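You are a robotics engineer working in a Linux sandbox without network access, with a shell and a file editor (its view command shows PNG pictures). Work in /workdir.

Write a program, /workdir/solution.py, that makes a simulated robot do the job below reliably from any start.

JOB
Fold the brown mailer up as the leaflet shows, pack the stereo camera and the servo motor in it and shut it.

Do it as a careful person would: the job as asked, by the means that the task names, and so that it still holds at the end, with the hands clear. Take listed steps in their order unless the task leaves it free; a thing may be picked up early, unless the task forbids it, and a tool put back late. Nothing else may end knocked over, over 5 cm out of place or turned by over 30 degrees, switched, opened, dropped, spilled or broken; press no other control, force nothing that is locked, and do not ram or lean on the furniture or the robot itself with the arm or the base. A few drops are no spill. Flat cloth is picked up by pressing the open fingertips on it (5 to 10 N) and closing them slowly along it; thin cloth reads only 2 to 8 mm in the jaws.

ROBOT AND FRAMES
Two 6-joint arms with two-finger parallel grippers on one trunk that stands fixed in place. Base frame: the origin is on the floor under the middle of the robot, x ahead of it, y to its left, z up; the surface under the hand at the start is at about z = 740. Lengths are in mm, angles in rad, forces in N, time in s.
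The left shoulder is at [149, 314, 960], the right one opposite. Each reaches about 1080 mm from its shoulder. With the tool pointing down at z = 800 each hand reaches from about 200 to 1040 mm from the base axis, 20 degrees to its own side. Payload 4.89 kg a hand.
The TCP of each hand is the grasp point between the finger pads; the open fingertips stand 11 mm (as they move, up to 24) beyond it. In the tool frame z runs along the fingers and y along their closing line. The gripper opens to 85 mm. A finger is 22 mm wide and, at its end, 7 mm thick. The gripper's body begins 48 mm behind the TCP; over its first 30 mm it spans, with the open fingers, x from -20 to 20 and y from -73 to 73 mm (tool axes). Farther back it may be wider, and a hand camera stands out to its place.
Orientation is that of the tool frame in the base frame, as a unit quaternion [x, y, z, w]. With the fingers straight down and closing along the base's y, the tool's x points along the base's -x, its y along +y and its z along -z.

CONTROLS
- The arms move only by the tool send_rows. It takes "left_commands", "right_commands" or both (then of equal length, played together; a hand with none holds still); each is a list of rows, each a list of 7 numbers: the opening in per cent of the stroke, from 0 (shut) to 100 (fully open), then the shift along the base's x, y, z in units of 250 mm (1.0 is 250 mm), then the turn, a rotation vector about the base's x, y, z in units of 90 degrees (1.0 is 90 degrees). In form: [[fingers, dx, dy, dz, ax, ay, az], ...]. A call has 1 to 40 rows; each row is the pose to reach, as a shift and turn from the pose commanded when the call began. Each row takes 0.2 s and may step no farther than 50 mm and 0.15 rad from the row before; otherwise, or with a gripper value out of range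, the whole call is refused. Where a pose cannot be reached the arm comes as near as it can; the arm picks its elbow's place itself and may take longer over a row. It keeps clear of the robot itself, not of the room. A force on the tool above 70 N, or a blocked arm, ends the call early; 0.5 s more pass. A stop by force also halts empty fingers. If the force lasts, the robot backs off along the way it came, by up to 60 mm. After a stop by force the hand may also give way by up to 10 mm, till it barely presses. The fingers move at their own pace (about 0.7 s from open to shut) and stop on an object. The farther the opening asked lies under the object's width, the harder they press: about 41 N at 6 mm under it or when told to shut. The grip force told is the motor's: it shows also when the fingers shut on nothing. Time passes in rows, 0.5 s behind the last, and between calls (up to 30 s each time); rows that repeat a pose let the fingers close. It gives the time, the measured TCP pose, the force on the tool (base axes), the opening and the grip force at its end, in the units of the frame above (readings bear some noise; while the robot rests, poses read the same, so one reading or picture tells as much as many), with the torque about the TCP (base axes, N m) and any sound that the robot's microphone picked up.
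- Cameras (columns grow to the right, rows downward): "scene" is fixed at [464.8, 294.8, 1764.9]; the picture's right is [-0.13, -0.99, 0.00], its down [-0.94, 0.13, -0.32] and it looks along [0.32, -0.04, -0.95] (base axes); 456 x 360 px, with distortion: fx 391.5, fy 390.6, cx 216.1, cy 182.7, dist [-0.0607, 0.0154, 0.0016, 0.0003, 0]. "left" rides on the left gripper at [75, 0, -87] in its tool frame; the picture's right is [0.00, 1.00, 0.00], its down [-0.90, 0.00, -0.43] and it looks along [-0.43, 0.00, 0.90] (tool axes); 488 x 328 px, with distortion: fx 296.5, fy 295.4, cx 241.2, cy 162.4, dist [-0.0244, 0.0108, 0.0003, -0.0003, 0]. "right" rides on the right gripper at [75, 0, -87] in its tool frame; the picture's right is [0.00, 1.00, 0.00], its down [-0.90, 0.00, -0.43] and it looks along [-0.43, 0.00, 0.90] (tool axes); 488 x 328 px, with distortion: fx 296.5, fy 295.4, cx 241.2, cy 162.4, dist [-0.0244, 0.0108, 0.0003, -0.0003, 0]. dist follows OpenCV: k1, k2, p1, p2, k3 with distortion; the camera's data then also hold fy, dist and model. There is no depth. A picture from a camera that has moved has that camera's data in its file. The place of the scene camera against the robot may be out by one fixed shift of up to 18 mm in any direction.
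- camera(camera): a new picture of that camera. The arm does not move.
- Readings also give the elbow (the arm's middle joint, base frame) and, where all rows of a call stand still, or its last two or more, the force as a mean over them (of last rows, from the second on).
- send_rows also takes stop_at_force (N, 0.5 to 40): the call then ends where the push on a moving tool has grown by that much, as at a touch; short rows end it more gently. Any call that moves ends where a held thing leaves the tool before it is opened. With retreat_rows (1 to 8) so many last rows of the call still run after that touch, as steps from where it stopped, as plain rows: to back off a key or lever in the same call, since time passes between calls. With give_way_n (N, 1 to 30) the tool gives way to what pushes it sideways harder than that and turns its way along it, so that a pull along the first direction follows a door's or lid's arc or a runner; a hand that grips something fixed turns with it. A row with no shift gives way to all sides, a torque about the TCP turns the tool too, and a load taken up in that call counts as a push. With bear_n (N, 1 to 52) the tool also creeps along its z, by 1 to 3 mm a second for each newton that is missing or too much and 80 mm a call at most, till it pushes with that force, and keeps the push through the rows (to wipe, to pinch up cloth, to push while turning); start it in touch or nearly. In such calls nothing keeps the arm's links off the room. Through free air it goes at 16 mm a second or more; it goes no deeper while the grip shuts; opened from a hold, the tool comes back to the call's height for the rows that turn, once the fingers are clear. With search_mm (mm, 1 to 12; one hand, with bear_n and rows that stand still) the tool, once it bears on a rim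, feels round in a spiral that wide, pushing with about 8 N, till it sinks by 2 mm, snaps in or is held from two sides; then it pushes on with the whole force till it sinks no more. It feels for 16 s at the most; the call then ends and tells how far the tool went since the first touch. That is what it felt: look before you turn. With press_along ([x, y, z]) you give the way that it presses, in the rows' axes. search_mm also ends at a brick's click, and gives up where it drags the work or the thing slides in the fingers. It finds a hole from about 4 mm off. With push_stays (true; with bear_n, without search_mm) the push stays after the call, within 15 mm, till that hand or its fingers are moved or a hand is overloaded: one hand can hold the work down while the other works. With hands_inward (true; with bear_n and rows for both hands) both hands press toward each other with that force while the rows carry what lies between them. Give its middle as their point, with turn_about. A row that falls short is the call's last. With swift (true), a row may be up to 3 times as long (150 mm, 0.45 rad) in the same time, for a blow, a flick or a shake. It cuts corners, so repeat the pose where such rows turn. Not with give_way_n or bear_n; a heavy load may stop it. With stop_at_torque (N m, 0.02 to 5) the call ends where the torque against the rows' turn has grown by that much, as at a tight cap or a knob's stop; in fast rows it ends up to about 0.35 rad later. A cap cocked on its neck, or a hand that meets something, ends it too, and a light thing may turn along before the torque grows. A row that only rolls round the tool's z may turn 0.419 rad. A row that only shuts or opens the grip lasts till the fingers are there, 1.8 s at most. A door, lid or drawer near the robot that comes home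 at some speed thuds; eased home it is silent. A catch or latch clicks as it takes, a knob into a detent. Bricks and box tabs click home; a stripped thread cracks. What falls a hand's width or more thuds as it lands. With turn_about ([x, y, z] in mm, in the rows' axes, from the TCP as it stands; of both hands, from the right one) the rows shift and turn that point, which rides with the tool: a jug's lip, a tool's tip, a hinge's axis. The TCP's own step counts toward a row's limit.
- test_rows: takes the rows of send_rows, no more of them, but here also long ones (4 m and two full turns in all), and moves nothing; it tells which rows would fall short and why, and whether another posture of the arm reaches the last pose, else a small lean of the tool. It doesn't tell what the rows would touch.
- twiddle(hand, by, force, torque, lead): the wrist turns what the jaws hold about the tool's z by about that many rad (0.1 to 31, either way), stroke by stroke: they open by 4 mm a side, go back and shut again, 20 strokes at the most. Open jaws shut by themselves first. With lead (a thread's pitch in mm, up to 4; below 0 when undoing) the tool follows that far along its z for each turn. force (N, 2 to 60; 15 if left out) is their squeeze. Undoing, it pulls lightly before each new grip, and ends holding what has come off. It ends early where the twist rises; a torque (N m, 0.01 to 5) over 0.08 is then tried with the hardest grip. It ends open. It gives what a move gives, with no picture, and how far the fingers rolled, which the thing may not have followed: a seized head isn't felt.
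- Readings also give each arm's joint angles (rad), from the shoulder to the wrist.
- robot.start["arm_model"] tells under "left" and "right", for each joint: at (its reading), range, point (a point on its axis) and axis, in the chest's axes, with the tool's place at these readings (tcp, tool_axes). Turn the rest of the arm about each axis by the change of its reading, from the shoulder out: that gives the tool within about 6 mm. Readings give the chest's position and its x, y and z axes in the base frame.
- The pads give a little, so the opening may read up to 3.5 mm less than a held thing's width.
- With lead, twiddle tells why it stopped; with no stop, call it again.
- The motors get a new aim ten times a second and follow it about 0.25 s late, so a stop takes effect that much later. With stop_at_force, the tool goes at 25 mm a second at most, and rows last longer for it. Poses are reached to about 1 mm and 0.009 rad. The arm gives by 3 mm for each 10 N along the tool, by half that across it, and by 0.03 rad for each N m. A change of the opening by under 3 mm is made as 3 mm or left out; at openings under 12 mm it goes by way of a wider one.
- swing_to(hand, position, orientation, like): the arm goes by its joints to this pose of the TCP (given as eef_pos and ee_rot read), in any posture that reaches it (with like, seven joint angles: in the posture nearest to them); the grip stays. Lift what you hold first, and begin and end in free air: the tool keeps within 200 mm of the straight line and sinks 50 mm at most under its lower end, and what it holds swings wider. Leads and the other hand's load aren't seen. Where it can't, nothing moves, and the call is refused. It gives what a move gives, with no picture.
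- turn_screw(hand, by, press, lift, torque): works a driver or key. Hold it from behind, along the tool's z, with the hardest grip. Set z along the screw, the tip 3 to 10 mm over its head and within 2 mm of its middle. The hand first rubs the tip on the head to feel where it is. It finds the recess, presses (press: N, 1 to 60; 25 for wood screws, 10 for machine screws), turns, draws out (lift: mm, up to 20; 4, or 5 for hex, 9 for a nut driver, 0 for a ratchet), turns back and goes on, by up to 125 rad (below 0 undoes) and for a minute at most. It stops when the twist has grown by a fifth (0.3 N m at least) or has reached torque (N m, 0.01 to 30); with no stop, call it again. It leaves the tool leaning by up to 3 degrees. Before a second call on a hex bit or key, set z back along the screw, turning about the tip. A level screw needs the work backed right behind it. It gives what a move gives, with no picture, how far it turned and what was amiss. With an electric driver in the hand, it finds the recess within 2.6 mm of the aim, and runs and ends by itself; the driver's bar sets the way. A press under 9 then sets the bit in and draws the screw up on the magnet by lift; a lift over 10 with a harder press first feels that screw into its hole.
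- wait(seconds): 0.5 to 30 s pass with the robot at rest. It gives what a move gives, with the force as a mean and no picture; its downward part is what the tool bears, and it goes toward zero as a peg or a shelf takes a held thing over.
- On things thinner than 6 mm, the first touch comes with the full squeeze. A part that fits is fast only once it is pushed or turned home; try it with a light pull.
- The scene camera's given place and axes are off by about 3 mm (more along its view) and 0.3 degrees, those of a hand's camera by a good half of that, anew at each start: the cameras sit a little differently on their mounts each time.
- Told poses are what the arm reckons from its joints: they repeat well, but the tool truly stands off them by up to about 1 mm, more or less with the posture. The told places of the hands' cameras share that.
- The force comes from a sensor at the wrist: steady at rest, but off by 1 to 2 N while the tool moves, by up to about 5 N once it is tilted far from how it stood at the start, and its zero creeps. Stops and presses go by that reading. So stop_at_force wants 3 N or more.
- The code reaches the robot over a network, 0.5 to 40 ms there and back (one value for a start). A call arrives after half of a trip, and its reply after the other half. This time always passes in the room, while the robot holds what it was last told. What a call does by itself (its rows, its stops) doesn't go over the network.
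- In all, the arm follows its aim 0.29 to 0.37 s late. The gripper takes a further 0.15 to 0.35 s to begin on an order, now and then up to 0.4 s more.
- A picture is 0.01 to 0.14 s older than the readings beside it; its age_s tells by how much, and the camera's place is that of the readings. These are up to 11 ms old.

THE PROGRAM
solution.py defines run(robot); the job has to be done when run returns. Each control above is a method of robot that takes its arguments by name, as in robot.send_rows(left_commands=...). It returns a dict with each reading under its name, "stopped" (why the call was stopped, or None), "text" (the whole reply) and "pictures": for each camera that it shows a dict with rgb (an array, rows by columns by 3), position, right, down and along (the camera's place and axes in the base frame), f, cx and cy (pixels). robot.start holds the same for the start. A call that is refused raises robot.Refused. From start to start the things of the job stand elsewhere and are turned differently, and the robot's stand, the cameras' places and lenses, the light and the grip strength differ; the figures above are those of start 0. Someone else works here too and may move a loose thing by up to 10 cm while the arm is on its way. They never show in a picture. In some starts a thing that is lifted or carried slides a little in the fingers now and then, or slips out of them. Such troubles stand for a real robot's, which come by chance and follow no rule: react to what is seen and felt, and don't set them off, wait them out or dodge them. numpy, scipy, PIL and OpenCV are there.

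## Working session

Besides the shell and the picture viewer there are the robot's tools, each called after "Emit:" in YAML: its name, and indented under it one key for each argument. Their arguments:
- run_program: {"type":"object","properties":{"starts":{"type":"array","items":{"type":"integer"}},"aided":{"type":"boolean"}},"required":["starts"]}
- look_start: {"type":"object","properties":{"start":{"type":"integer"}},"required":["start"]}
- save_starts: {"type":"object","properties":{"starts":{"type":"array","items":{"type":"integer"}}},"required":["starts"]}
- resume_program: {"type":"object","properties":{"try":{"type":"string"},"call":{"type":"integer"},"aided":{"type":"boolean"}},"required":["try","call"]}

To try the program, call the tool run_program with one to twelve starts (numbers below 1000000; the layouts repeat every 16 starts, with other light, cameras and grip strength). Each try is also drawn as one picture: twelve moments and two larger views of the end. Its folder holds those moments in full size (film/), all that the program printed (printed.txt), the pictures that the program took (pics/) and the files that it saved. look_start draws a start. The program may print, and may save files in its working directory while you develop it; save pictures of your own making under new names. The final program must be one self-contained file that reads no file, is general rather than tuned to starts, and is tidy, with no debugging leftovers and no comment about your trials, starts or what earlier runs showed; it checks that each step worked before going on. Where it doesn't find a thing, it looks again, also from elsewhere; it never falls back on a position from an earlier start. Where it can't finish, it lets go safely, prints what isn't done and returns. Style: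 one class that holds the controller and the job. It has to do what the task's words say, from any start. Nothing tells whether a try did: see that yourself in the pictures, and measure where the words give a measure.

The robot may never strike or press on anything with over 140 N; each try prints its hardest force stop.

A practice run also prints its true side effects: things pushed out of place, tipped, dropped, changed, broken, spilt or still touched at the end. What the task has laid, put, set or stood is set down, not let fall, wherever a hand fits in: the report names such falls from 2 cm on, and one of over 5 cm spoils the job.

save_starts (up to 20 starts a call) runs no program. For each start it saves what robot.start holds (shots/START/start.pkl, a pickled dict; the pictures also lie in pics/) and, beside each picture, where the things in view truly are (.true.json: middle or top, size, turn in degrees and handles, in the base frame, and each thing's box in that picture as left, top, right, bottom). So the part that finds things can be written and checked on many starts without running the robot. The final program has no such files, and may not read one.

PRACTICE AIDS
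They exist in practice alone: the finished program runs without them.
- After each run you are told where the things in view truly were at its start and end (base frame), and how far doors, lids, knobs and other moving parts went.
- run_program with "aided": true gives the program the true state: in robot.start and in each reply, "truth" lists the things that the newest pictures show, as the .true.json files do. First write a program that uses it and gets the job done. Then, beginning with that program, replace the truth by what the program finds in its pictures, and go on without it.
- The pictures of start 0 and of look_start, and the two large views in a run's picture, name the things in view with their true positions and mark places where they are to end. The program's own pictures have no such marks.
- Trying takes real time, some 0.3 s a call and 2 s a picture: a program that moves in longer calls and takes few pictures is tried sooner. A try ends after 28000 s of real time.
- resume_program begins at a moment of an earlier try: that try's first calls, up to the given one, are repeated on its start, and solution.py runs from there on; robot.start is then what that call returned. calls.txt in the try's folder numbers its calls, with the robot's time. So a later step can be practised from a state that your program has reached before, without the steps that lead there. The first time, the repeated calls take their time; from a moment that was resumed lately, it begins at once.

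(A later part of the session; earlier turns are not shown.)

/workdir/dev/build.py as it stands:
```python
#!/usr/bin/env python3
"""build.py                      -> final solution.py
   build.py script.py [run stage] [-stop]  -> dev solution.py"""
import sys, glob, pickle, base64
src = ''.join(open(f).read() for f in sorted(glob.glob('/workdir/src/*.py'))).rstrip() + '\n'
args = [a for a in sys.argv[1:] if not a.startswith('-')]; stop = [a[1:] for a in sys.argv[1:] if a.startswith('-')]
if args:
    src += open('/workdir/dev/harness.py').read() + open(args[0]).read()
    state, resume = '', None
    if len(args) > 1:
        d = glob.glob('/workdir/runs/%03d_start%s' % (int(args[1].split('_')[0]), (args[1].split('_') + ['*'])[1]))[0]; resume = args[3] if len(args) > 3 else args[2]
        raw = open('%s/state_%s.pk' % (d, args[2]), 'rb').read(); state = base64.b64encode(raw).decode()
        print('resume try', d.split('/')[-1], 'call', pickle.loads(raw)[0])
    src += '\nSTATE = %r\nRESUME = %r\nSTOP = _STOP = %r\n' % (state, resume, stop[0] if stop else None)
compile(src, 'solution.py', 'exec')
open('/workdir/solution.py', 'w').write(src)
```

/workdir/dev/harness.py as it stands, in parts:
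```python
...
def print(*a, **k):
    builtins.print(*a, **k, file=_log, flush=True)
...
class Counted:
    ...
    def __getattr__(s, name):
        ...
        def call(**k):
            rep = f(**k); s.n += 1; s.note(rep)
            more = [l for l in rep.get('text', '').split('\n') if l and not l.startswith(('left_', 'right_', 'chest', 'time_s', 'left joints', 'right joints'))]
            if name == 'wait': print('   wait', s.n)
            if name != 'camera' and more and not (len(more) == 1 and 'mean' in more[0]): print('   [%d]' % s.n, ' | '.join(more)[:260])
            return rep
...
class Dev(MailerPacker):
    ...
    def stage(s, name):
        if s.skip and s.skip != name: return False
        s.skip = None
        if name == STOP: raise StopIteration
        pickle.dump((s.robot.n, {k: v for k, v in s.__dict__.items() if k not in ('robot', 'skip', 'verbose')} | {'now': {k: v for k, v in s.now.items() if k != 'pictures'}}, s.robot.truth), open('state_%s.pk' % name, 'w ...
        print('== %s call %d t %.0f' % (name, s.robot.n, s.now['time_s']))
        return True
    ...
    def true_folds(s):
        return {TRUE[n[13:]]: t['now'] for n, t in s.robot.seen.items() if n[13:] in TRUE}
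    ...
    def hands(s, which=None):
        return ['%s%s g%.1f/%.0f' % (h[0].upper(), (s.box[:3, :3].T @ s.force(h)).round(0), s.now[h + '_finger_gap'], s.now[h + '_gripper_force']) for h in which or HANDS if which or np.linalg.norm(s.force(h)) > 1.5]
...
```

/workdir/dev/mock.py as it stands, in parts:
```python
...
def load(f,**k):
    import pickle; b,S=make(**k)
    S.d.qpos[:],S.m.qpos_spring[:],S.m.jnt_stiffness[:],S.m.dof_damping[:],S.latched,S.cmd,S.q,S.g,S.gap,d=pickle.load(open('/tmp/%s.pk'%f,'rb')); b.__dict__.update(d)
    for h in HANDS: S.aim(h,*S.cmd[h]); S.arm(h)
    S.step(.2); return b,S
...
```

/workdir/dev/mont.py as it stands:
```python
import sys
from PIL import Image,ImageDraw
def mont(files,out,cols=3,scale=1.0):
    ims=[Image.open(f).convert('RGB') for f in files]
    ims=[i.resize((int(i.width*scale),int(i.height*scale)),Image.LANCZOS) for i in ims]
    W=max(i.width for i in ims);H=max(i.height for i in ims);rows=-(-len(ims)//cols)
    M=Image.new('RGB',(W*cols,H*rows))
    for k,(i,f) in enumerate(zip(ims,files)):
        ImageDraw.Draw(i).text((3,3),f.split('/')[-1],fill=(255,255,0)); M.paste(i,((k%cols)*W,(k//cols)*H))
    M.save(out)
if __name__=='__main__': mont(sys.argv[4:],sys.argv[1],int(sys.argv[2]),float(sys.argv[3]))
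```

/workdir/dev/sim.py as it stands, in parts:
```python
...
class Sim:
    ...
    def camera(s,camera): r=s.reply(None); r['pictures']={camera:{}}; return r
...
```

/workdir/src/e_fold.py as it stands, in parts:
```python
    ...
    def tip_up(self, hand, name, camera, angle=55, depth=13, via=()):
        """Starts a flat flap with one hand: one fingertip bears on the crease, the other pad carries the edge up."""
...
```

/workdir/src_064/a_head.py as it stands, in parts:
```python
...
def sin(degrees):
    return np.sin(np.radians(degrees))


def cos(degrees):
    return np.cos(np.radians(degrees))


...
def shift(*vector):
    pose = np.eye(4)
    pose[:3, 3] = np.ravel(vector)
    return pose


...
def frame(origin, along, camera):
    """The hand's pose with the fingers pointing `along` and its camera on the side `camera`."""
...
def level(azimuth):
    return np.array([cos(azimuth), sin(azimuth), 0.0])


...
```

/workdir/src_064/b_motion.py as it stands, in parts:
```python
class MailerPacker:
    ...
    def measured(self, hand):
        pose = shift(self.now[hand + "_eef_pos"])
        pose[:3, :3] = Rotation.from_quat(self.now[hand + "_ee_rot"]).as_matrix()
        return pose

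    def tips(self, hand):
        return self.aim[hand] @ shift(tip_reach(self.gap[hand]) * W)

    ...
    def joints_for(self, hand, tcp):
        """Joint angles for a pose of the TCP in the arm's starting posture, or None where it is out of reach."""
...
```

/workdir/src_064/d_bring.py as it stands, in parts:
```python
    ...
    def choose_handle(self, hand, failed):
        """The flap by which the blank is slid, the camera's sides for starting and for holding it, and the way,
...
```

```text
truly, at the start (base frame, mm): brown mailer middle [767.0, 108.0, 741.0], turned 80.0 degrees; stereo camera middle [1045.0, 99.0, 750.0], turned 126.0 degrees; brown mailer inside top [763.0, 109.0, 743.0], turned 80.0 degrees; servo motor middle [586.0, -41.0, 749.0], turned 45.0 degrees; mailer leaflet middle [757.0, -225.0, 873.0], turned -169.0 degrees; brown mailer right lid wing middle [620.0, 233.0, 741.0], turned to 0.0 degrees (shut 90.0, open 0.0); brown mailer left lid wing middle [587.0, 39.0, 741.0], turned to 0.0 degrees (shut 90.0, open 0.0); brown mailer left back ear middle [668.0, 15.0, 741.0], turned to 0.0 degrees (shut 90.0, open 0.0); brown mailer left inner wall middle [737.0, -73.0, 741.0], turned to 0.0 degrees (shut 90.0, open 0.0); brown mailer right back ear middle [705.0, 229.0, 741.0], turned to 0.0 degrees (shut 90.0, open 0.0); brown mailer left wall top middle [742.0, -41.0, 741.0], turned to 0.0 degrees (shut 90.0, open 0.0); brown mailer tuck flap middle [527.0, 149.0, 741.0], turned to -0.0 degrees (shut 90.0, open 0.0); brown mailer lid middle [604.0, 136.0, 741.0], turned to -0.0 degrees (shut 90.0, open 0.0); brown mailer left outer wall middle [748.0, -8.0, 741.0], turned to -0.0 degrees (shut 90.0, open 0.0); stapler arm middle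 [309.0, -340.0, 781.0], turned to -0.0 degrees (shut 0.0, open 9.0); brown mailer right inner wall middle [798.0, 288.0, 741.0], turned to -0.0 degrees (shut 90.0, open 0.0)
truly, at the end (base frame, mm): brown mailer middle [426.0, 3.0, 741.0], turned -90.0 degrees; stereo camera middle [1057.0, 55.0, 750.0], turned 143.0 degrees; brown mailer inside top [430.0, 3.0, 743.0], turned -90.0 degrees; servo motor middle [252.0, -22.0, 749.0], turned -90.0 degrees; stapler arm middle [309.0, -340.0, 781.0], turned to -0.0 degrees (shut 0.0, open 9.0); stapler middle [310.0, -340.0, 756.0], turned 160.0 degrees; mailer leaflet middle [757.0, -225.0, 873.0], turned -169.0 degrees
truly, parts that move: brown mailer right lid wing turns from 90 (shut) to 0 (open) degrees: 0 at the start, 0 to 0.1 on the way, 0.1 at the end; brown mailer left lid wing turns from 90 (shut) to 0 (open) degrees: 0 at the start, 0 to 159.1 on the way, 85.1 at the end; brown mailer left back ear turns from 90 (shut) to 0 (open) degrees: 0 at the start, -1.5 to 134.6 on the way, 89.5 at the end; brown mailer left inner wall turns from 90 (shut) to 0 (open) degrees: 0 at the start, 0 to 140.2 on the way, 87.2 at the end; brown mailer right back ear turns from 90 (shut) to 0 (open) degrees: 0 at the start, 0 to 136.3 on the way, 89.5 at the end; brown mailer left wall top turns from 90 (shut) to 0 (open) degrees: 0 at the start, -1.4 to 93.4 on the way, 92.1 at the end; brown mailer tuck flap turns from 90 (shut) to 0 (open) degrees: -0 at the start, -0 to 0.5 on the way, 0.3 at the end; brown mailer lid turns from 90 (shut) to 0 (open) degrees: -0 at the start, -8.6 to 0.2 on the way, -1.1 at the end

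start 39: the program ran to its end; ended at 776 s after 315 calls; force stops 0; side effects: none; picture: runs/069_start39/film.png
truly, at the start (base frame, mm): brown mailer middle [811.0, 359.0, 741.0], turned -130.0 degrees; stereo camera middle [986.0, 608.0, 750.0], turned 17.0 degrees; brown mailer inside top [814.0, 357.0, 743.0], turned -130.0 degrees; servo motor middle [560.0, 129.0, 749.0], turned -46.0 degrees; brown mailer front wall middle [747.0, 413.0, 741.0], turned to 0.0 degrees (shut 90.0, open 0.0); brown mailer right front ear middle [678.0, 329.0, 741.0], turned to -0.0 degrees (shut 90.0, open 0.0); brown mailer left front ear middle [818.0, 495.0, 741.0], turned to -0.0 degrees (shut 90.0, open 0.0); brown mailer right inner wall middle [693.0, 219.0, 741.0], turned to 0.0 degrees (shut 90.0, open 0.0); brown mailer right outer wall middle [735.0, 269.0, 741.0], turned to -0.0 degrees (shut 90.0, open 0.0); brown mailer right wall top middle [714.0, 244.0, 741.0], turned to 0.0 degrees (shut 90.0, open 0.0)
truly, at the end (base frame, mm): brown mailer lid middle [520.0, 7.0, 798.0], turned to 91.3 degrees (shut 90.0, open 0.0); brown mailer left wall top middle [516.0, 93.0, 800.0], turned to 90.8 degrees (shut 90.0, open 0.0); brown mailer back wall middle [573.0, 10.0, 771.0], turned to 91.1 degrees (shut 90.0, open 0.0); brown mailer right wall top middle [524.0, -78.0, 800.0], turned to 91.0 degrees (shut 90.0, open 0.0); brown mailer left lid wing middle [517.0, 82.0, 777.0], turned to 95.2 degrees (shut 90.0, open 0.0); brown mailer left inner wall middle [516.0, 89.0, 771.0], turned to 88.5 degrees (shut 90.0, open 0.0); brown mailer right lid wing middle [524.0, -68.0, 777.0], turned to 94.8 degrees (shut 90.0, open 0.0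); brown mailer left outer wall middle [516.0, 96.0, 771.0], turned to 89.5 degrees (shut 90.0, open 0.0); brown mailer tuck flap middle [469.0, 5.0, 770.0], turned to 88.2 degrees (shut 90.0, open 0.0); brown mailer front wall middle [466.0, 5.0, 771.0], turned to 89.3 degrees (shut 90.0, open 0.0); brown mailer right inner wall middle [524.0, -74.0, 771.0], turned to 88.3 degrees (shut 90.0, open 0.0); brown mailer right outer wall middle [524.0, -81.0, 771.0], turned to 89.5 degrees (shut 90.0, open 0.0); stapler arm middle [777.0, -340.0, 781.0], turned to -0.0 degrees (shut 0.0, open 9.0)
truly, parts that move: brown mailer front wall turns from 90 (shut) to 0 (open) degrees: 0 at the start, 0 to 123.2 on the way, 89.3 at the end; brown mailer right front ear turns from 90 (shut) to 0 (open) degrees: -0 at the start, -0 to 136.5 on the way, 89.5 at the end; brown mailer left front ear turns from 90 (shut) to 0 (open) degrees: -0 at the start, -0 to 137 on the way, 89.5 at the end; brown mailer right inner wall turns from 90 (shut) to 0 (open) degrees: 0 at the start, 0 to 138.1 on the way, 88.3 at the end; brown mailer right outer wall turns from 90 (shut) to 0 (open) degrees: -0 at the start, -0.1 to 90.5 on the way, 89.5 at the end; brown mailer right wall top turns from 90 (shut) to 0 (open) degrees: 0 at the start, -2.4 to 92.9 on the way, 91 at the end; brown mailer left outer wall turns from 90 (shut) to 0 (open) degrees: -0 at the start, -0.2 to 90.5 on the way, 89.5 at the end; brown mailer back wall turns from 90 (shut) to 0 (open) degrees: -0 at the start, -0.2 to 127.3 on the way, 91.1 at the end

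start 40: the program ran to its end; ended at 834 s after 353 calls; force stops 0; side effects: none; picture: runs/069_start40/film.png
truly, at the start (base frame, mm): brown mailer middle [763.0, 148.0, 741.0], turned 178.0 degrees; stereo camera middle [1068.0, 134.0, 750.0], turned 20.0 degrees; brown mailer inside top [763.0, 144.0, 743.0], turned 178.0 degrees; servo motor middle [489.0, 71.0, 749.0], turned -160.0 degrees; mailer leaflet middle [751.0, -245.0, 873.0], turned -174.0 degrees; brown mailer right lid wing middle [658.0, -14.0, 741.0], turned to 0.0 degrees (shut 90.0, open 0.0); brown mailer right front ear middle [658.0, 234.0, 741.0], turned to -0.0 degrees (shut 90.0, open 0.0); brown mailer tuck flap middle [753.0, -95.0, 741.0], turned to -0.0 degrees (shut 90.0, open 0.0); brown mailer right back ear middle [651.0, 70.0, 741.0], turned to 0.0 degrees (shut 90.0, open 0.0); brown mailer lid middle [756.0, -17.0, 741.0], turned to -0.0 degrees (shut 90.0, open 0.0); brown mailer right inner wall middle [580.0, 155.0, 741.0], turned to 0.0 degrees (shut 90.0, open 0.0); brown mailer right wall top middle [612.0, 154.0, 741.0], turned to 0.0 degrees (shut 90.0, open 0.0); brown mailer front wall middle [766.0, 231.0, 741.0], turned to 0.0 degrees (shut 90.0, open 0.0); brown mailer right outer wall middle [645.0, 153.0, 741.0], turned to -0.0 degrees (shut 90.0, open 0.0); brown mailer back wall middle [760.0, 64.0, 741.0], turned to -0.0 degrees (shut 90.0, open 0.0); stapler arm middle [309.0, -340.0, 781.0], turned to -0.0 degrees (shut 0.0, open 9.0)
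truly, at the end (base frame, mm): brown mailer lid middle [416.0, 7.0, 798.0], turned to 91.4 degrees (shut 90.0, open 0.0); brown mailer left wall top middle [412.0, 92.0, 800.0], turned to 91.6 degrees (shut 90.0, open 0.0); brown mailer back wall middle [469.0, 10.0, 771.0], turned to 91.1 degrees (shut 90.0, open 0.0); brown mailer right wall top middle [420.0, -78.0, 800.0], turned to 91.3 degrees (shut 90.0, open 0.0); brown mailer left lid wing middle [413.0, 82.0, 777.0], turned to 94.6 degrees (shut 90.0, open 0.0); brown mailer left inner wall middle [412.0, 88.0, 771.0], turned to 87.7 degrees (shut 90.0, open 0.0); brown mailer right lid wing middle [421.0, -68.0, 777.0], turned to 94.1 degrees (shut 90.0, open 0.0); brown mailer left outer wall middle [411.0, 95.0, 771.0], turned to 89.5 degrees (shut 90.0, open 0.0); brown mailer tuck flap middle [365.0, 4.0, 770.0], turned to 88.2 degrees (shut 90.0, open 0.0); brown mailer front wall middle [362.0, 4.0, 771.0], turned to 89.3 degrees (shut 90.0, open 0.0); brown mailer right inner wall middle [420.0, -74.0, 771.0], turned to 88.0 degrees (shut 90.0, open 0.0); brown mailer right outer wall middle [420.0, -81.0, 771.0], turned to 89.5 degrees (shut 90.0, open 0.0); stapler arm middle [309.0, -340.0, 781.0], turned to -0.0 degrees (shut 0.0, open 9.0); stapler middle [310.0, -340.0, 756.0], turned 160.0 degrees; mailer leaflet middle [751.0, -245.0, 873.0], turned -174.0 degrees
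truly, parts that move: brown mailer right lid wing turns from 90 (shut) to 0 (open) degrees: 0 at the start, -0.3 to 168.5 on the way, 94.1 at the end; brown mailer right front ear turns from 90 (shut) to 0 (open) degrees: -0 at the start, -0 to 136.5 on the way, 89.5 at the end; brown mailer tuck flap turns from 90 (shut) to 0 (open) degrees: -0 at the start, -0 to 117.3 on the way, 88.2 at the end; brown mailer right back ear turns from 90 (shut) to 0 (open) degrees: 0 at the start, 0 to 134.4 on the way, 89.5 at the end; brown mailer lid turns from 90 (shut) to 0 (open) degrees: -0 at the start, -16.2 to 91.4 on the way, 91.4 at the end; brown mailer right inner wall turns from 90 (shut) to 0 (open) degrees: 0 at the start, 0 to 138.7 on the way, 88 at the end; brown mailer right wall top turns from 90 (shut) to 0 (open) degrees: 0 at the start, -2.3 to 93.1 on the way, 91.3 at the end; brown mailer front wall turns from 90 (shut) to 0 (open) degrees: 0 at the start, 0 to 123.4 on the way, 89.3 at the end

start 41: the program ran to its end; ended at 803 s after 333 calls; force stops 0; side effects: none; picture: runs/069_start41/film.png
truly, at the start (base frame, mm): brown mailer middle [781.0, 338.0, 741.0], turned 175.0 degrees; stereo camera middle [985.0, 553.0, 750.0], turned -99.0 degrees; brown mailer inside top [780.0, 334.0, 743.0], turned 175.0 degrees; servo motor middle [546.0, 72.0, 749.0], turned 86.0 degrees; brown mailer tuck flap middle [761.0, 95.0, 741.0], turned to -0.0 degrees (shut 90.0, open 0.0); brown mailer right lid wing middle [669.0, 181.0, 741.0], turned to 0.0 degrees (shut 90.0, open 0.0); stapler arm middle [777.0, -269.0, 781.0], turned to -0.0 degrees (shut 0.0, open 9.0); brown mailer right front ear middle [679.0, 429.0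, 741.0], turned to -0.0 degrees (shut 90.0, open 0.0); brown mailer right inner wall middle [598.0, 353.0, 741.0], turned to 0.0 degrees (shut 90.0, open 0.0); brown mailer lid middle [767.0, 173.0, 741.0], turned to -0.0 degrees (shut 90.0, open 0.0); stapler middle [778.0, -269.0, 756.0], turned -155.0 degrees; brown mailer right wall top middle [630.0, 350.0, 741.0], turned to 0.0 degrees (shut 90.0, open 0.0); brown mailer right back ear middle [666.0, 265.0, 741.0], turned to 0.0 degrees (shut 90.0, open 0.0); brown mailer right outer wall middle [663.0, 348.0, 741.0], turned to -0.0 degrees (shut 90.0, open 0.0)
truly, at the end (base frame, mm): brown mailer lid middle [533.0, 8.0, 798.0], turned to 91.4 degrees (shut 90.0, open 0.0); brown mailer left wall top middle [510.0, 90.0, 800.0], turned to 91.0 degrees (shut 90.0, open 0.0); brown mailer back wall middle [584.0, 22.0, 771.0], turned to 91.1 degrees (shut 90.0, open 0.0); brown mailer right wall top middle [556.0, -74.0, 800.0], turned to 90.7 degrees (shut 90.0, open 0.0); brown mailer left lid wing middle [514.0, 81.0, 777.0], turned to 94.8 degrees (shut 90.0, open 0.0); brown mailer left inner wall middle [511.0, 87.0, 771.0], turned to 88.3 degrees (shut 90.0, open 0.0); brown mailer right lid wing middle [554.0, -64.0, 777.0], turned to 94.4 degrees (shut 90.0, open 0.0); brown mailer left outer wall middle [509.0, 93.0, 771.0], turned to 89.5 degrees (shut 90.0, open 0.0); brown mailer tuck flap middle [483.0, -6.0, 770.0], turned to 88.2 degrees (shut 90.0, open 0.0); brown mailer front wall middle [480.0, -6.0, 771.0], turned to 89.3 degrees (shut 90.0, open 0.0); brown mailer right inner wall middle [555.0, -70.0, 771.0], turned to 88.6 degrees (shut 90.0, open 0.0); brown mailer right outer wall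 middle [556.0, -77.0, 771.0], turned to 89.5 degrees (shut 90.0, open 0.0); stapler arm middle [777.0, -269.0, 781.0], turned to -0.0 degrees (shut 0.0, open 9.0); stapler middle [778.0, -269.0, 756.0], turned -155.0 degrees
truly, parts that move: brown mailer tuck flap turns from 90 (shut) to 0 (open) degrees: -0 at the start, -0 to 122.1 on the way, 88.2 at the end; brown mailer right lid wing turns from 90 (shut) to 0 (open) degrees: 0 at the start, -1.7 to 168.3 on the way, 94.4 at the end; stapler arm turns from 0 (shut) to 9 (open) degrees: -0 at the start, -0 to -0 on the way, -0 at the end; brown mailer right front ear turns from 90 (shut) to 0 (open) degrees: -0 at the start, -0 to 136.4 on the way, 89.5 at the end; brown mailer right inner wall turns from 90 (shut) to 0 (open) degrees: 0 at the start, 0 to 138.4 on the way, 88.6 at the end; brown mailer lid turns from 90 (shut) to 0 (open) degrees: -0 at the start, -16 to 91.4 on the way, 91.4 at the end; brown mailer right wall top turns from 90 (shut) to 0 (open) degrees: 0 at the start, -2.6 to 92.3 on the way, 90.7 at the end; brown mailer right back ear turns from 90 (shut) to 0 (open) degrees: 0 at the start, 0 to 138.3 on the way, 89.5 at the end

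start 43: the program ran to its end; ended at 794 s after 333 calls; force stops 0; side effects: none; picture: runs/069_start43/film.png
truly, at the start (base frame, mm): brown mailer middle [726.0, 93.0, 741.0], turned -52.0 degrees; stereo camera middle [968.0, -101.0, 750.0], turned -35.0 degrees; brown mailer inside top [730.0, 95.0, 743.0], turned -52.0 degrees; servo motor middle [513.0, 191.0, 749.0], turned 97.0 degrees; brown mailer left inner wall middle [613.0, 236.0, 741.0], turned to 0.0 degrees (shut 90.0, open 0.0); brown mailer left wall top middle [633.0, 211.0, 741.0], turned to 0.0 degrees (shut 90.0, open 0.0); brown mailer left outer wall middle [653.0, 185.0, 741.0], turned to -0.0 degrees (shut 90.0, open 0.0); brown mailer left back ear middle [723.0, 229.0, 741.0], turned to 0.0 degrees (shut 90.0, open 0.0); brown mailer left front ear middle [595.0, 127.0, 741.0], turned to -0.0 degrees (shut 90.0, open 0.0); mailer leaflet middle [787.0, -260.0, 873.0], turned 180.0 degrees; brown mailer left lid wing middle [795.0, 273.0, 741.0], turned to 0.0 degrees (shut 90.0, open 0.0); brown mailer back wall middle [792.0, 145.0, 741.0], turned to -0.0 degrees (shut 90.0, open 0.0); brown mailer front wall middle [661.0, 41.0, 741.0], turned to 0.0 degrees (shut 90.0, open 0.0); brown mailer right front ear middle [730.0, -44.0, 741.0], turned to -0.0 degrees (shut 90.0, open 0.0); brown mailer lid middle [856.0, 195.0, 741.0], turned to -0.0 degrees (shut 90.0, open 0.0); brown mailer right outer wall middle [800.0, 0.0, 741.0], turned to -0.0 degrees (shut 90.0, open 0.0)
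truly, at the end (base frame, mm): brown mailer lid middle [415.0, 13.0, 798.0], turned to 91.4 degrees (shut 90.0, open 0.0); brown mailer left wall top middle [409.0, 98.0, 800.0], turned to 91.7 degrees (shut 90.0, open 0.0); brown mailer back wall middle [468.0, 16.0, 771.0], turned to 91.1 degrees (shut 90.0, open 0.0); brown mailer right wall top middle [421.0, -72.0, 800.0], turned to 91.7 degrees (shut 90.0, open 0.0); brown mailer left lid wing middle [411.0, 87.0, 777.0], turned to 95.8 degrees (shut 90.0, open 0.0); brown mailer left inner wall middle [409.0, 94.0, 771.0], turned to 87.7 degrees (shut 90.0, open 0.0); brown mailer right lid wing middle [421.0, -62.0, 777.0], turned to 95.0 degrees (shut 90.0, open 0.0); brown mailer left outer wall middle [409.0, 101.0, 771.0], turned to 89.5 degrees (shut 90.0, open 0.0); brown mailer tuck flap middle [364.0, 9.0, 770.0], turned to 88.2 degrees (shut 90.0, open 0.0); brown mailer front wall middle [361.0, 9.0, 771.0], turned to 89.3 degrees (shut 90.0, open 0.0); brown mailer right inner wall middle [420.0, -68.0, 771.0], turned to 87.6 degrees (shut 90.0, open 0.0); brown mailer right outer wall middle [421.0, -76.0, 771.0], turned to 89.5 degrees (shut 90.0, open 0.0); stapler arm middle [309.0, -340.0, 781.0], turned to -0.0 degrees (shut 0.0, open 9.0); stapler middle [310.0, -340.0, 756.0], turned 160.0 degrees; mailer leaflet middle [787.0, -260.0, 873.0], turned 180.0 degrees
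truly, parts that move: brown mailer left inner wall turns from 90 (shut) to 0 (open) degrees: 0 at the start, 0 to 140.6 on the way, 87.7 at the end; brown mailer left wall top turns from 90 (shut) to 0 (open) degrees: 0 at the start, -2.4 to 93.4 on the way, 91.7 at the end; brown mailer left outer wall turns from 90 (shut) to 0 (open) degrees: -0 at the start, -0.3 to 90.5 on the way, 89.5 at the end; brown mailer left back ear turns from 90 (shut) to 0 (open) degrees: 0 at the start, -2 to 136.2 on the way, 89.5 at the end; brown mailer left front ear turns from 90 (shut) to 0 (open) degrees: -0 at the start, -0 to 138.3 on the way, 89.5 at the end; brown mailer left lid wing turns from 90 (shut) to 0 (open) degrees: 0 at the start, -0.9 to 170.6 on the way, 95.8 at the end; brown mailer back wall turns from 90 (shut) to 0 (open) degrees: -0 at the start, -0.2 to 127.4 on the way, 91.1 at the end; brown mailer front wall turns from 90 (shut) to 0 (open) degrees: 0 at the start, 0 to 123.3 on the way, 89.3 at the end

start 46: the program ran to its end; ended at 813 s after 328 calls; force stops 0; side effects: none; picture: runs/069_start46/film.png
truly, at the start (base frame, mm): brown mailer middle [763.0, 44.0, 741.0], turned 92.0 degrees; stereo camera middle [1039.0, 103.0, 750.0], turned 1.0 degrees; brown mailer inside top [759.0, 44.0, 743.0], turned 92.0 degrees; servo motor middle [456.0, 145.0, 749.0], turned -113.0 degrees; brown mailer right back ear middle [678.0, 150.0, 741.0], turned to 0.0 degrees (shut 90.0, open 0.0); brown mailer right lid wing middle [594.0, 138.0, 741.0], turned to 0.0 degrees (shut 90.0, open 0.0); brown mailer right inner wall middle [758.0, 227.0, 741.0], turned to 0.0 degrees (shut 90.0, open 0.0); brown mailer right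 wall top middle [759.0, 195.0, 741.0], turned to 0.0 degrees (shut 90.0, open 0.0); brown mailer right outer wall middle [760.0, 162.0, 741.0], turned to -0.0 degrees (shut 90.0, open 0.0); mailer leaflet middle [775.0, -271.0, 873.0], turned -180.0 degrees; brown mailer left lid wing middle [600.0, -59.0, 741.0], turned to 0.0 degrees (shut 90.0, open 0.0); brown mailer left back ear middle [684.0, -67.0, 741.0], turned to 0.0 degrees (shut 90.0, open 0.0); brown mailer lid middle [598.0, 40.0, 741.0], turned to -0.0 degrees (shut 90.0, open 0.0); brown mailer back wall middle [679.0, 42.0, 741.0], turned to -0.0 degrees (shut 90.0, open 0.0); brown mailer right front ear middle [842.0, 155.0, 741.0], turned to -0.0 degrees (shut 90.0, open 0.0); stapler arm middle [309.0, -340.0, 781.0], turned to -0.0 degrees (shut 0.0, open 9.0)
truly, at the end (base frame, mm): brown mailer lid middle [418.0, 0.0, 798.0], turned to 91.4 degrees (shut 90.0, open 0.0); brown mailer left wall top middle [413.0, 85.0, 800.0], turned to 91.6 degrees (shut 90.0, open 0.0); brown mailer back wall middle [471.0, 3.0, 771.0], turned to 91.1 degrees (shut 90.0, open 0.0); brown mailer right wall top middle [422.0, -85.0, 800.0], turned to 91.5 degrees (shut 90.0, open 0.0); brown mailer left lid wing middle [414.0, 75.0, 777.0], turned to 96.5 degrees (shut 90.0, open 0.0); brown mailer left inner wall middle [413.0, 82.0, 771.0], turned to 87.7 degrees (shut 90.0, open 0.0); brown mailer left outer wall middle [413.0, 89.0, 771.0], turned to 89.5 degrees (shut 90.0, open 0.0); brown mailer tuck flap middle [366.0, -2.0, 770.0], turned to 88.2 degrees (shut 90.0, open 0.0); brown mailer front wall middle [363.0, -3.0, 771.0], turned to 89.3 degrees (shut 90.0, open 0.0); brown mailer right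 inner wall middle [422.0, -81.0, 771.0], turned to 87.8 degrees (shut 90.0, open 0.0); brown mailer right outer wall middle [422.0, -88.0, 771.0], turned to 89.5 degrees (shut 90.0, open 0.0); stapler arm middle [309.0, -340.0, 781.0], turned to -0.0 degrees (shut 0.0, open 9.0); stapler middle [310.0, -340.0, 756.0], turned 160.0 degrees; mailer leaflet middle [775.0, -271.0, 873.0], turned -180.0 degrees
truly, parts that move: brown mailer right back ear turns from 90 (shut) to 0 (open) degrees: 0 at the start, 0 to 134.8 on the way, 89.5 at the end; brown mailer right lid wing turns from 90 (shut) to 0 (open) degrees: 0 at the start, 0 to 169.7 on the way, 95.6 at the end; brown mailer right inner wall turns from 90 (shut) to 0 (open) degrees: 0 at the start, 0 to 140.8 on the way, 87.8 at the end; brown mailer right wall top turns from 90 (shut) to 0 (open) degrees: 0 at the start, -2.5 to 93.6 on the way, 91.5 at the end; brown mailer right outer wall turns from 90 (shut) to 0 (open) degrees: -0 at the start, -0.2 to 90.5 on the way, 89.5 at the end; brown mailer left lid wing turns from 90 (shut) to 0 (open) degrees: 0 at the start, -1.2 to 171.8 on the way, 96.5 at the end; brown mailer left back ear turns from 90 (shut) to 0 (open) degrees: 0 at the start, -1.5 to 136.8 on the way, 89.5 at the end; brown mailer lid turns from 90 (shut) to 0 (open) degrees: -0 at the start, -16 to 91.4 on the way, 91.4 at the end
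```

```bash
cd /workdir; python3 dev/sum.py 069 135
```

```text
069_start32 == end call 329 t 801
   bring_bla handle 67 right inner -1.0 -1.0 31 spot [515. 5.]
   fold_back fit82 steady r 0.93/144 moved [-1.2 -5.1 -0.6] err [-0.7 -0.6 0.1] |
069_start33 == end call 346 t 850
   clear_wor [15] row 7 (left): LEFT
   bring_bla handle 66 right inner -1.0 -1.0 31 spot [550. -25.]
   bring_bla handle 33 left inner -1.0 -1.0 31 spot [550. -25.]
   bring_bla fit50 tip_up l 0.84/41 moved [-1. 0.9 0.1] err [-2.9 1.6 -0.2] |
   fold_back fit97 steady r 0.93/150 moved [ 2.3 -5.3 -0.3] err [ 0.9 -0.6 0.5] |
   lock_left fit220 roll_side l 0.71/153 moved [-2.9 3.6 0.2] err [-2.7 1. -0. ] |
   pack_came [251] row 10 (left): LEFT
   pack_came item259 stere l [ 0.1 3.1 180.1] [810.0, 375.0, 750.0]
069_start34 == end call 328 t 785
   bring_bla handle 63 right inner -1.0 -1.0 31 spot [550. -25.]
   bring_bla [26] row 4 (left): LEFT
   bring_bla handle 32 left inner -1.0 -1.0 31 spot [550. -25.]
   lock_left wait 209
   pack_serv item270 servo r [3.1 1. 0. ] [550.0, -59.0, 752.0]
   fold_wing wait 303
069_start35 == end call 322 t 788
   bring_bla handle 147 right inner 1.0 1.0 31 spot [485. 100.]
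   bring_bla [25] row 16 (left): LEFT
   bring_bla wait 29
   fold_back fit73 steady r 0.93/145 moved [ 0.5 -5.5 -0.1] err [-1.4 -0.6 -0.1] |
   lock_righ [199] row 6 (right): LEFT
069_start36 == end call 348 t 843
   bring_bla handle 65 right inner -1.0 -1.0 31 spot [425. 5.]
   bring_bla [24] stops so far: 1, the hardest at 70 N | row 4 (left): the force on the tool passed its limit at 70 N (the readings are from after 
   bring_bla [25] stops so far: 1, the hardest at 70 N | row 8 (left): LEFT
   bring_bla [26] stops so far: 1, the hardest at 70 N
   bring_bla [27] stops so far: 1, the hardest at 70 N
   bring_bla [28] stops so far: 1, the hardest at 70 N
   ...
   shut [334] stops so far: 2, the hardest at 70 N
   shut [335] stops so far: 2, the hardest at 70 N
   shut [336] stops so far: 2, the hardest at 70 N
   shut [337] stops so far: 2, the hardest at 70 N
   shut [338] stops so far: 2, the hardest at 70 N
   shut [339] stops so far: 2, the hardest at 70 N | row 4 (left): LEFT
   shut [340] stops so far: 2, the hardest at 70 N
   shut [341] stops so far: 2, the hardest at 70 N
   shut [342] stops so far: 2, the hardest at 70 N
   shut [343] stops so far: 2, the hardest at 70 N
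   shut [344] stops so far: 2, the hardest at 70 N
   shut [345] stops so far: 2, the hardest at 70 N
   shut [346] stops so far: 2, the hardest at 70 N
   shut [347] stops so far: 2, the hardest at 70 N
069_start37 == end call 317 t 769
   bring_bla handle 60 left inner -1.0 -1.0 31 spot [550. -25.]
   fold_back fit69 steady r 0.93/148 moved [ 0.8 -4.6 -0.2] err [ 0.9 -0.8 0.4] |
   pack_came item216 stere l [ -1.5 -3.1 179.5] [1058.0, 537.0, 750.0]
   fold_wing wait 266
   shut [307] row 17 (left): LEFT
069_start38 == pack_camera call 224 t 545
   bring_bla handle 191 left wing 1.0 1.0 31 spot [430. 5.]
   fold_fron wait 51
   pack_cameFAILED RuntimeError('the stereo camera is out of reach') call 237 pack_camera:1344/pack:1197/pick:1086/item_grasp:1075
   pack_came T fail | d [ 0.8 -0. ] -0 z741 tilt0 R[ 1. -1. 1.] g85.2/0
069_start39 == end call 315 t 776
   bring_bla handle 65 right inner -1.0 -1.0 31 spot [515. 5.]
   bring_bla [25] row 16 (left): LEFT
   fold_fron fit57 started l 0.90/86 moved [-0.1 2.7 0.1] err [-0.8 -3.3 -0.1] |
   lock_left wait 198
069_start40 == end call 353 t 834
   bring_bla handle 66 right inner -1.0 -1.0 31 spot [420. 0.]
   bring_bla handle 35 left inner -1.0 -1.0 31 spot [420. 0.]
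   fold_fron fit74 started l 0.74/75 moved [-0.9 3.2 0. ] err [ 0.3 -2.9 0. ] |
   fold_back fit86 steady r 0.90/143 moved [-0.8 -4.7 -0.3] err [ 0.5 -0.5 -0.2] |
   lock_left wait 228
   pack_serv item282 servo r [0. 5.5 0. ] [253.0, -104.0, 749.0]
069_start41 == end call 333 t 803
   bring_bla handle 65 right inner -1.0 -1.0 31 spot [515. 75.]
   lock_righ wait 179
   pack_came fit232 lay_in l 0.02/2 moved [-0. 1.3 0.1] err [-71.2 -0.3 -11.1] |
   pack_came fit239 find_mailer l 0.24/60 moved [ 8.4 4. 10.7] err [-63.6 1. -1.6] |
   pack_came fit243 find_mailer l 0.92/178 moved [-0.3 -8.5 -1. ] err [ 0.6 0.3 -0.2] |
   shut [323] row 17 (left): LEFT
069_start43 == end call 333 t 794
   bring_bla handle 55 left inner -1.0 -1.0 31 spot [420. 10.]
   fold_back fit68 steady r 0.91/147 moved [-0.6 -5.5 -0.3] err [-0.6 -0.4 -0.4] |
   raise_sid wait 171
   raise_sid fit173 steady r 0.78/128 moved [-0.5 0.8 -0.9] err [-3.1 0.5 -0.4] lbe68/64 |
   lock_left wait 215
   pack_serv fit259 find_mailer r 0.93/236 moved [-2.4 -0.3 -0.1] err [-2.9 -0.7 -0.1] |
   fold_wing wait 307
069_start46 == end call 328 t 813
   bring_bla handle 146 right inner 1.0 1.0 31 spot [420. 0.]
   fold_back fit70 steady r 0.92/144 moved [ 0.5 -4.7 -0.2] err [ 1.7 0. -0.4] |
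   lock_righ wait 201
   pack_came wait 239
```

```bash
cd /workdir && sed -i "s/if l and not l.startswith(('left_', 'right_', 'chest', 'time_s', 'left joints', 'right joints'))/if l and not l.startswith(('left_', 'right_', 'chest', 'time_s', 'left joints', 'right joints', 'stops so far'))/" dev/harness.py; grep -v 'stops so far: ., the hardest at 70 N$' runs/069_start36/log.txt | head -34 | cut -c1-250; echo; grep -n -E 'item|handle|==|FAIL' runs/069_start38/log.txt | cut -c1-160
```

```text
== survey call 0 t 0
  fit4 script s 0.99/231 moved [-0.9  0.4 -0.1] err [-1.2 15.2 -0.1]  |
  fit8 survey l 0.98/392 moved [  0.2 -15.   -0.2] err [-1.   0.3 -0.4]  | [ 1.5 -0.9  4.6  0.   0.1 -0. ]
  fit8 script s 0.99/229 moved [ 0.  -0.   0.1] err [-1.   0.2 -0.2]  | [-10.6  11.    5.5   0.    0.    0.1]
  item8 stere l None [1025.0, 136.0, 750.0]
  item8 stere s [-0.6  0.8  0.7] [1025.0, 136.0, 750.0]
  item8 servo l [  1.2  -0.2 357. ] [448.0, 20.0, 749.0]
  item8 servo s [ 2.5 -2.   0.2] [448.0, 20.0, 749.0]
== clear_work_spot call 8 t 16
  item10 servo l [ 1.6 -0.5 -0.3] [448.0, 20.0, 749.0]
== bring_blank call 19 t 39
  handle 65 right inner -1.0 -1.0 31 spot [425.   5.]
  fit21 tip_up l 0.81/42 moved [ 2.8 -0.2 -0.2] err [ 1.7 -0.  -0.4]  |
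   [24] stops so far: 1, the hardest at 70 N | stopped in row 4 (left hand): the force on the tool passed its limit at 70 N (the readings are from after the stop); the commanded pose is now the measured one
   [25] stops so far: 1, the hardest at 70 N | stopped in row 8 (left hand): the held thing left the tool; the commanded pose is now the measured one
  fit29 started l 0.92/152 moved [6.2 0.9 0. ] err [-0.3 -0.2 -0.4]  |ri0
  fit31 find_mailer l 0.93/200 moved [-1.9  0.4 -0. ] err [-2.2  0.2 -0.4]  |
  handle 90 right inner -1.0 -1.0 31 spot [425.   5.]
  fit33 tip_up l 0.83/43 moved [ 2.4 -0.1 -0. ] err [ 0.2  0.1 -0.4]  |
   [36] stops so far: 2, the hardest at 70 N | stopped in row 6 (left hand): the force on the tool passed its limit at 70 N (the readings are from after the stop); the commanded pose is now the measured one
   [37] stops so far: 2, the hardest at 70 N | stopped in row 9 (left hand): the held thing left the tool; the commanded pose is now the measured one
  fit41 started l 0.87/149 moved [ 0.8 -0.1  0.1] err [ 0.1 -0.3 -0.4]  |ri0
  fit43 find_mailer l 0.95/200 moved [-1.4  0.1 -0. ] err [-1.3 -0.3 -0.4]  |
  handle 165 right inner -1.0 -1.0 31 spot [425.   5.]
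  fit45 tip_up l 0.80/41 moved [ 1.8 -0.1 -0.2] err [ 0.5 -0.3 -0.6]  |
  fit52 started l 0.89/149 moved [-0.   0.2  0.2] err [ 0.5 -0.1 -0.4]  |
  fit63 find_mailer l 1.00/219 moved [-1.6  1.1 -0.2] err [-0.6  1.1 -0.2]  |
== fold_front_wall call 63 t 161
  fit68 fold_front_wall r 1.00/437 moved [1.1 0.5 0. ] err [ 0.5  1.6 -0.2]  | [ 0.3  0.1 -2.4  0.1 -0.1 -0. ]
  fit70 pin_base r 0.83/75 moved [-0.  -0.2 -0. ] err [ 0.4  1.5 -0.2]  |
  fit75 start_front_wall l 0.83/43 moved [-0.3 -1.   0. ] err [ 0.1 -0.5 -0.2]  |
  fit81 started l 0.88/92 moved [-1.4  3.2 -0.3] err [-0.3 -1.3 -0.4]  |
== fold_back_wall call 86 t 218
  fit93 steady r 0.94/147 moved [ 0.3 -3.4 -0.1] err [0.  1.3 0.4]  |

1:== survey call 0 t 0
5:  item8 stere l None [1045.0, 99.0, 750.0]
6:  item8 stere s [-0.9  1.5  0. ] [1045.0, 99.0, 750.0]
7:  item8 servo l [ 0.5 -1.3  0. ] [586.0, -41.0, 749.0]
8:  item8 servo s [0.1 0.8 0. ] [586.0, -41.0, 749.0]
9:== clear_work_spot call 8 t 16
10:  item10 servo l [1.3 1.  0. ] [586.0, -41.0, 749.0]
12:== bring_blank call 20 t 44
13:  handle 191 left wing 1.0 1.0 31 spot [430.   5.]
17:== fold_front_wall call 39 t 100
23:== fold_back_wall call 66 t 162
27:== fold_left_ears call 95 t 229
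29:== fold_right_ears call 116 t 284
31:== raise_side_walls call 143 t 355
38:== lock_right_wall call 188 t 455
44:== lock_left_wall call 211 t 508
47:== pack_camera call 224 t 545
49:  item227 stere l None [1045.0, 99.0, 750.0]
50:  item229 stere l [-0.5  1.5  0.3] [1045.0, 99.0, 750.0]
51:  item237 stere l [-2.2  0.9 -0.6] [1057.0, 55.0, 750.0]
52:FAILED RuntimeError('the stereo camera is out of reach') call 237 pack_camera:1344/pack:1197/pick:1086/item_grasp:1075
```

View /workdir/runs/069_start38/film.png

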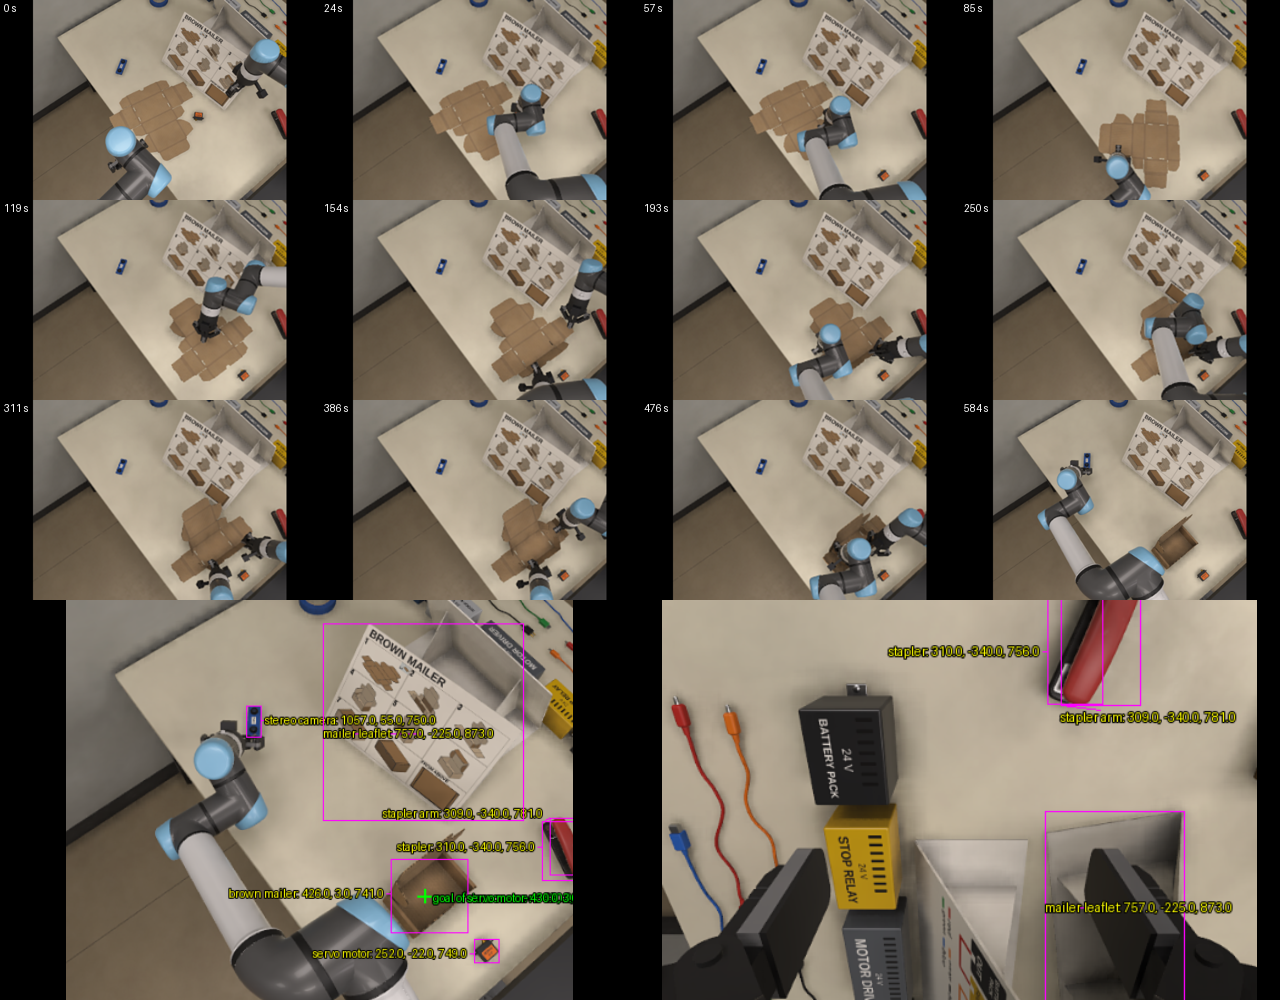

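```bash
cd /workdir && sed -n 47,54p runs/069_start38/log.txt | cut -c1-250; sed -n 226,241p runs/069_start38/calls.txt | tr '\n' ';'; ls runs/069_start38/pics | tail -10; cd runs/069_start38/pics;  python3 ../../../dev/mont.py /tmp/m.png 2 1 $(ls *left.png | tail -3 | head -2)
```

```text
== pack_camera call 224 t 545
  fit227 find_mailer l 0.84/209 moved [-0.3 -1.2  0.1] err [-0.8  0.   0.2]  |lw85
  item227 stere l None [1045.0, 99.0, 750.0]
  item229 stere l [-0.5  1.5  0.3] [1045.0, 99.0, 750.0]
  item237 stere l [-2.2  0.9 -0.6] [1057.0, 55.0, 750.0]
FAILED RuntimeError('the stereo camera is out of reach') call 237 pack_camera:1344/pack:1197/pick:1086/item_grasp:1075
  T fail  | d [ 0.8 -0. ] -0 z741 tilt0  R[ 1. -1.  1.] g85.2/0
226 553.5 s send_rows;227 553.6 s camera;228 559.5 s send_rows;229 559.6 s camera;230 560.4 s send_rows;231 563.6 s send_rows;232 575.9 s send_rows;233 576.9 s send_rows;234 578.4 s send_rows;235 580.2 s send_rows;236 582.5 s send_rows;237 582.5 s camera;238 583.8 s camera;239 583.8 s camera;268_left.json
268_left.png
270_left.json
270_left.png
279_left.json
279_left.png
280_left.json
280_left.png
281_right.json
281_right.png
```

View /tmp/m.png

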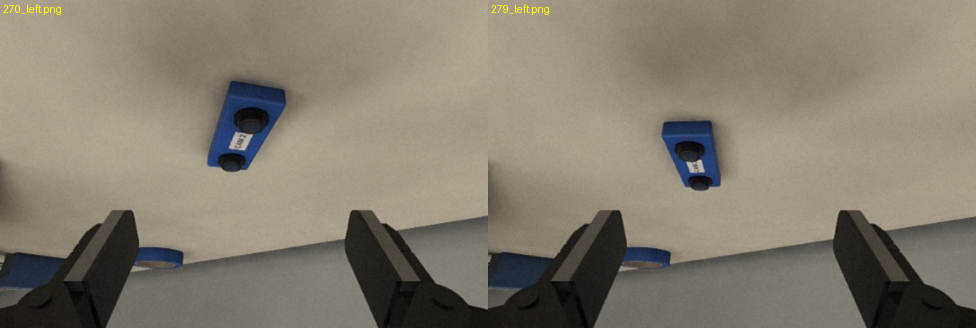

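```bash
cd /workdir && cat > /tmp/r.py <<'EOF'
exec(open('/workdir/dev/off.py').read())
d=pickle.load(open('/workdir/runs/069_start38/state_pack_camera.pk','rb'))[1]
b=MailerPacker.__new__(MailerPacker); b.__dict__.update(d)
sh=np.array(b.arms['left']['point'][0])+b.now['chest position']; print(sh, b.arms['left']['range'])
for lean in (0,14,30,44,51,58,65,75,90):
    row=[]
    for az in (-60,-40,-20,-10,0,10,20,40,60):
        best=0
        for r in range(800,1200,5):
            p=np.r_[sh[:2],752]+r*level(-16); a=level(-16+az)
            g=frame(p,sin(lean)*a-cos(lean)*W,a if lean<80 else W)
            j=b.joints_for('left',g@shift(-18*W))
            if j is None or j[2]<0.38: break
            best=(r,j[5])
        row.append('%4d/%4.1f'%best if best else '   -     ')
    print(lean,*row)
EOF
python3 /tmp/r.py
```

```text
[ 60.2 420.  960. ] [[-2.96706, 2.96706], [-1.65806, 1.95477], [0.0, 0.0], [0.03491, 2.86234], [-1.15192, 4.76475], [-2.96706, 2.96706], [-3.05433, 3.05433]]
0  910/ 1.9  910/ 2.3  910/ 2.6  910/ 2.8  910/ 3.0  910/-3.1  910/-2.9  910/-2.6  910/-2.2
14  940/ 1.9  955/ 2.3  965/ 2.6  970/ 2.8  970/ 3.0  970/-3.1  965/-2.9  955/-2.6  940/-2.2
30  965/ 1.9 1000/ 2.3 1020/ 2.7 1025/ 2.8 1025/ 3.0 1025/-3.1 1020/-2.9  995/-2.6  965/-2.2
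44  985/ 1.8 1025/ 2.3 1050/ 2.7 1055/ 2.9 1060/ 3.0 1055/-3.1 1045/-2.9 1015/-2.6  975/-2.2
51  990/ 1.9 1030/ 2.4 1060/ 2.7 1065/ 2.9 1065/ 3.0 1060/-3.1 1055/-3.0 1020/-2.7  975/-2.3
58  990/ 1.9 1035/ 2.4 1060/ 2.8 1070/ 2.9 1070/ 3.1 1065/-3.1 1055/-3.0 1015/-2.7  970/-2.3
65  990/ 1.9 1025/ 2.5 1055/ 2.9 1065/ 3.0 1065/ 3.1 1060/-3.1 1050/-3.0 1010/-2.8  960/-2.4
75  980/ 2.0 1000/ 2.7 1040/ 3.0 1050/ 3.0 1055/ 3.1 1045/-3.1 1035/-3.1  985/-2.9  930/-2.6
90  845/ 3.1  930/ 3.1  990/ 3.1 1005/ 3.1 1010/ 3.1 1005/ 3.1  990/ 3.1  930/ 3.1  845/ 3.1
```

```bash
cd /workdir && cat > dev/s9.py <<'EOF'
def script(b):
    plain = b.move
    def traced(ways, *a, **k):
        who = traceback.extract_stack()[-2].name
        if who == 'tip_up' and len(ways['left']) == 6 and ways['left'][0][1] > 50:
            for w in ways['left']:
                r = plain({'left': [w]}, *a, **k); b.robot.camera(camera='left'); print('  row g%.1f' % w[1], b.measured('left')[:3, 3], b.tips('left')[:3, 3], *b.hands(['left']), b.now['left_torque'])
            return r
        r = plain(ways, *a, **k)
        if who == 'tip_up': b.robot.camera(camera='left'); print(' tip', b.robot.n, b.measured('left')[:3, 3], b.tips('left')[:3, 3], *b.hands(['left']), b.true_folds().get('right inner'), np.array(b.now['left_joint angles']))
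        return r
    if b.stage('bring_blank'):
        b.move = traced
        try:
            _, name, start_side, side, way = b.choose_handle('left', [])
            b.tip_up('left', name, start_side)
        finally: del b.move
EOF
python3 dev/build.py dev/s9.py 69_36 bring_blank
```

```text
resume try 069_start36 call 19
```

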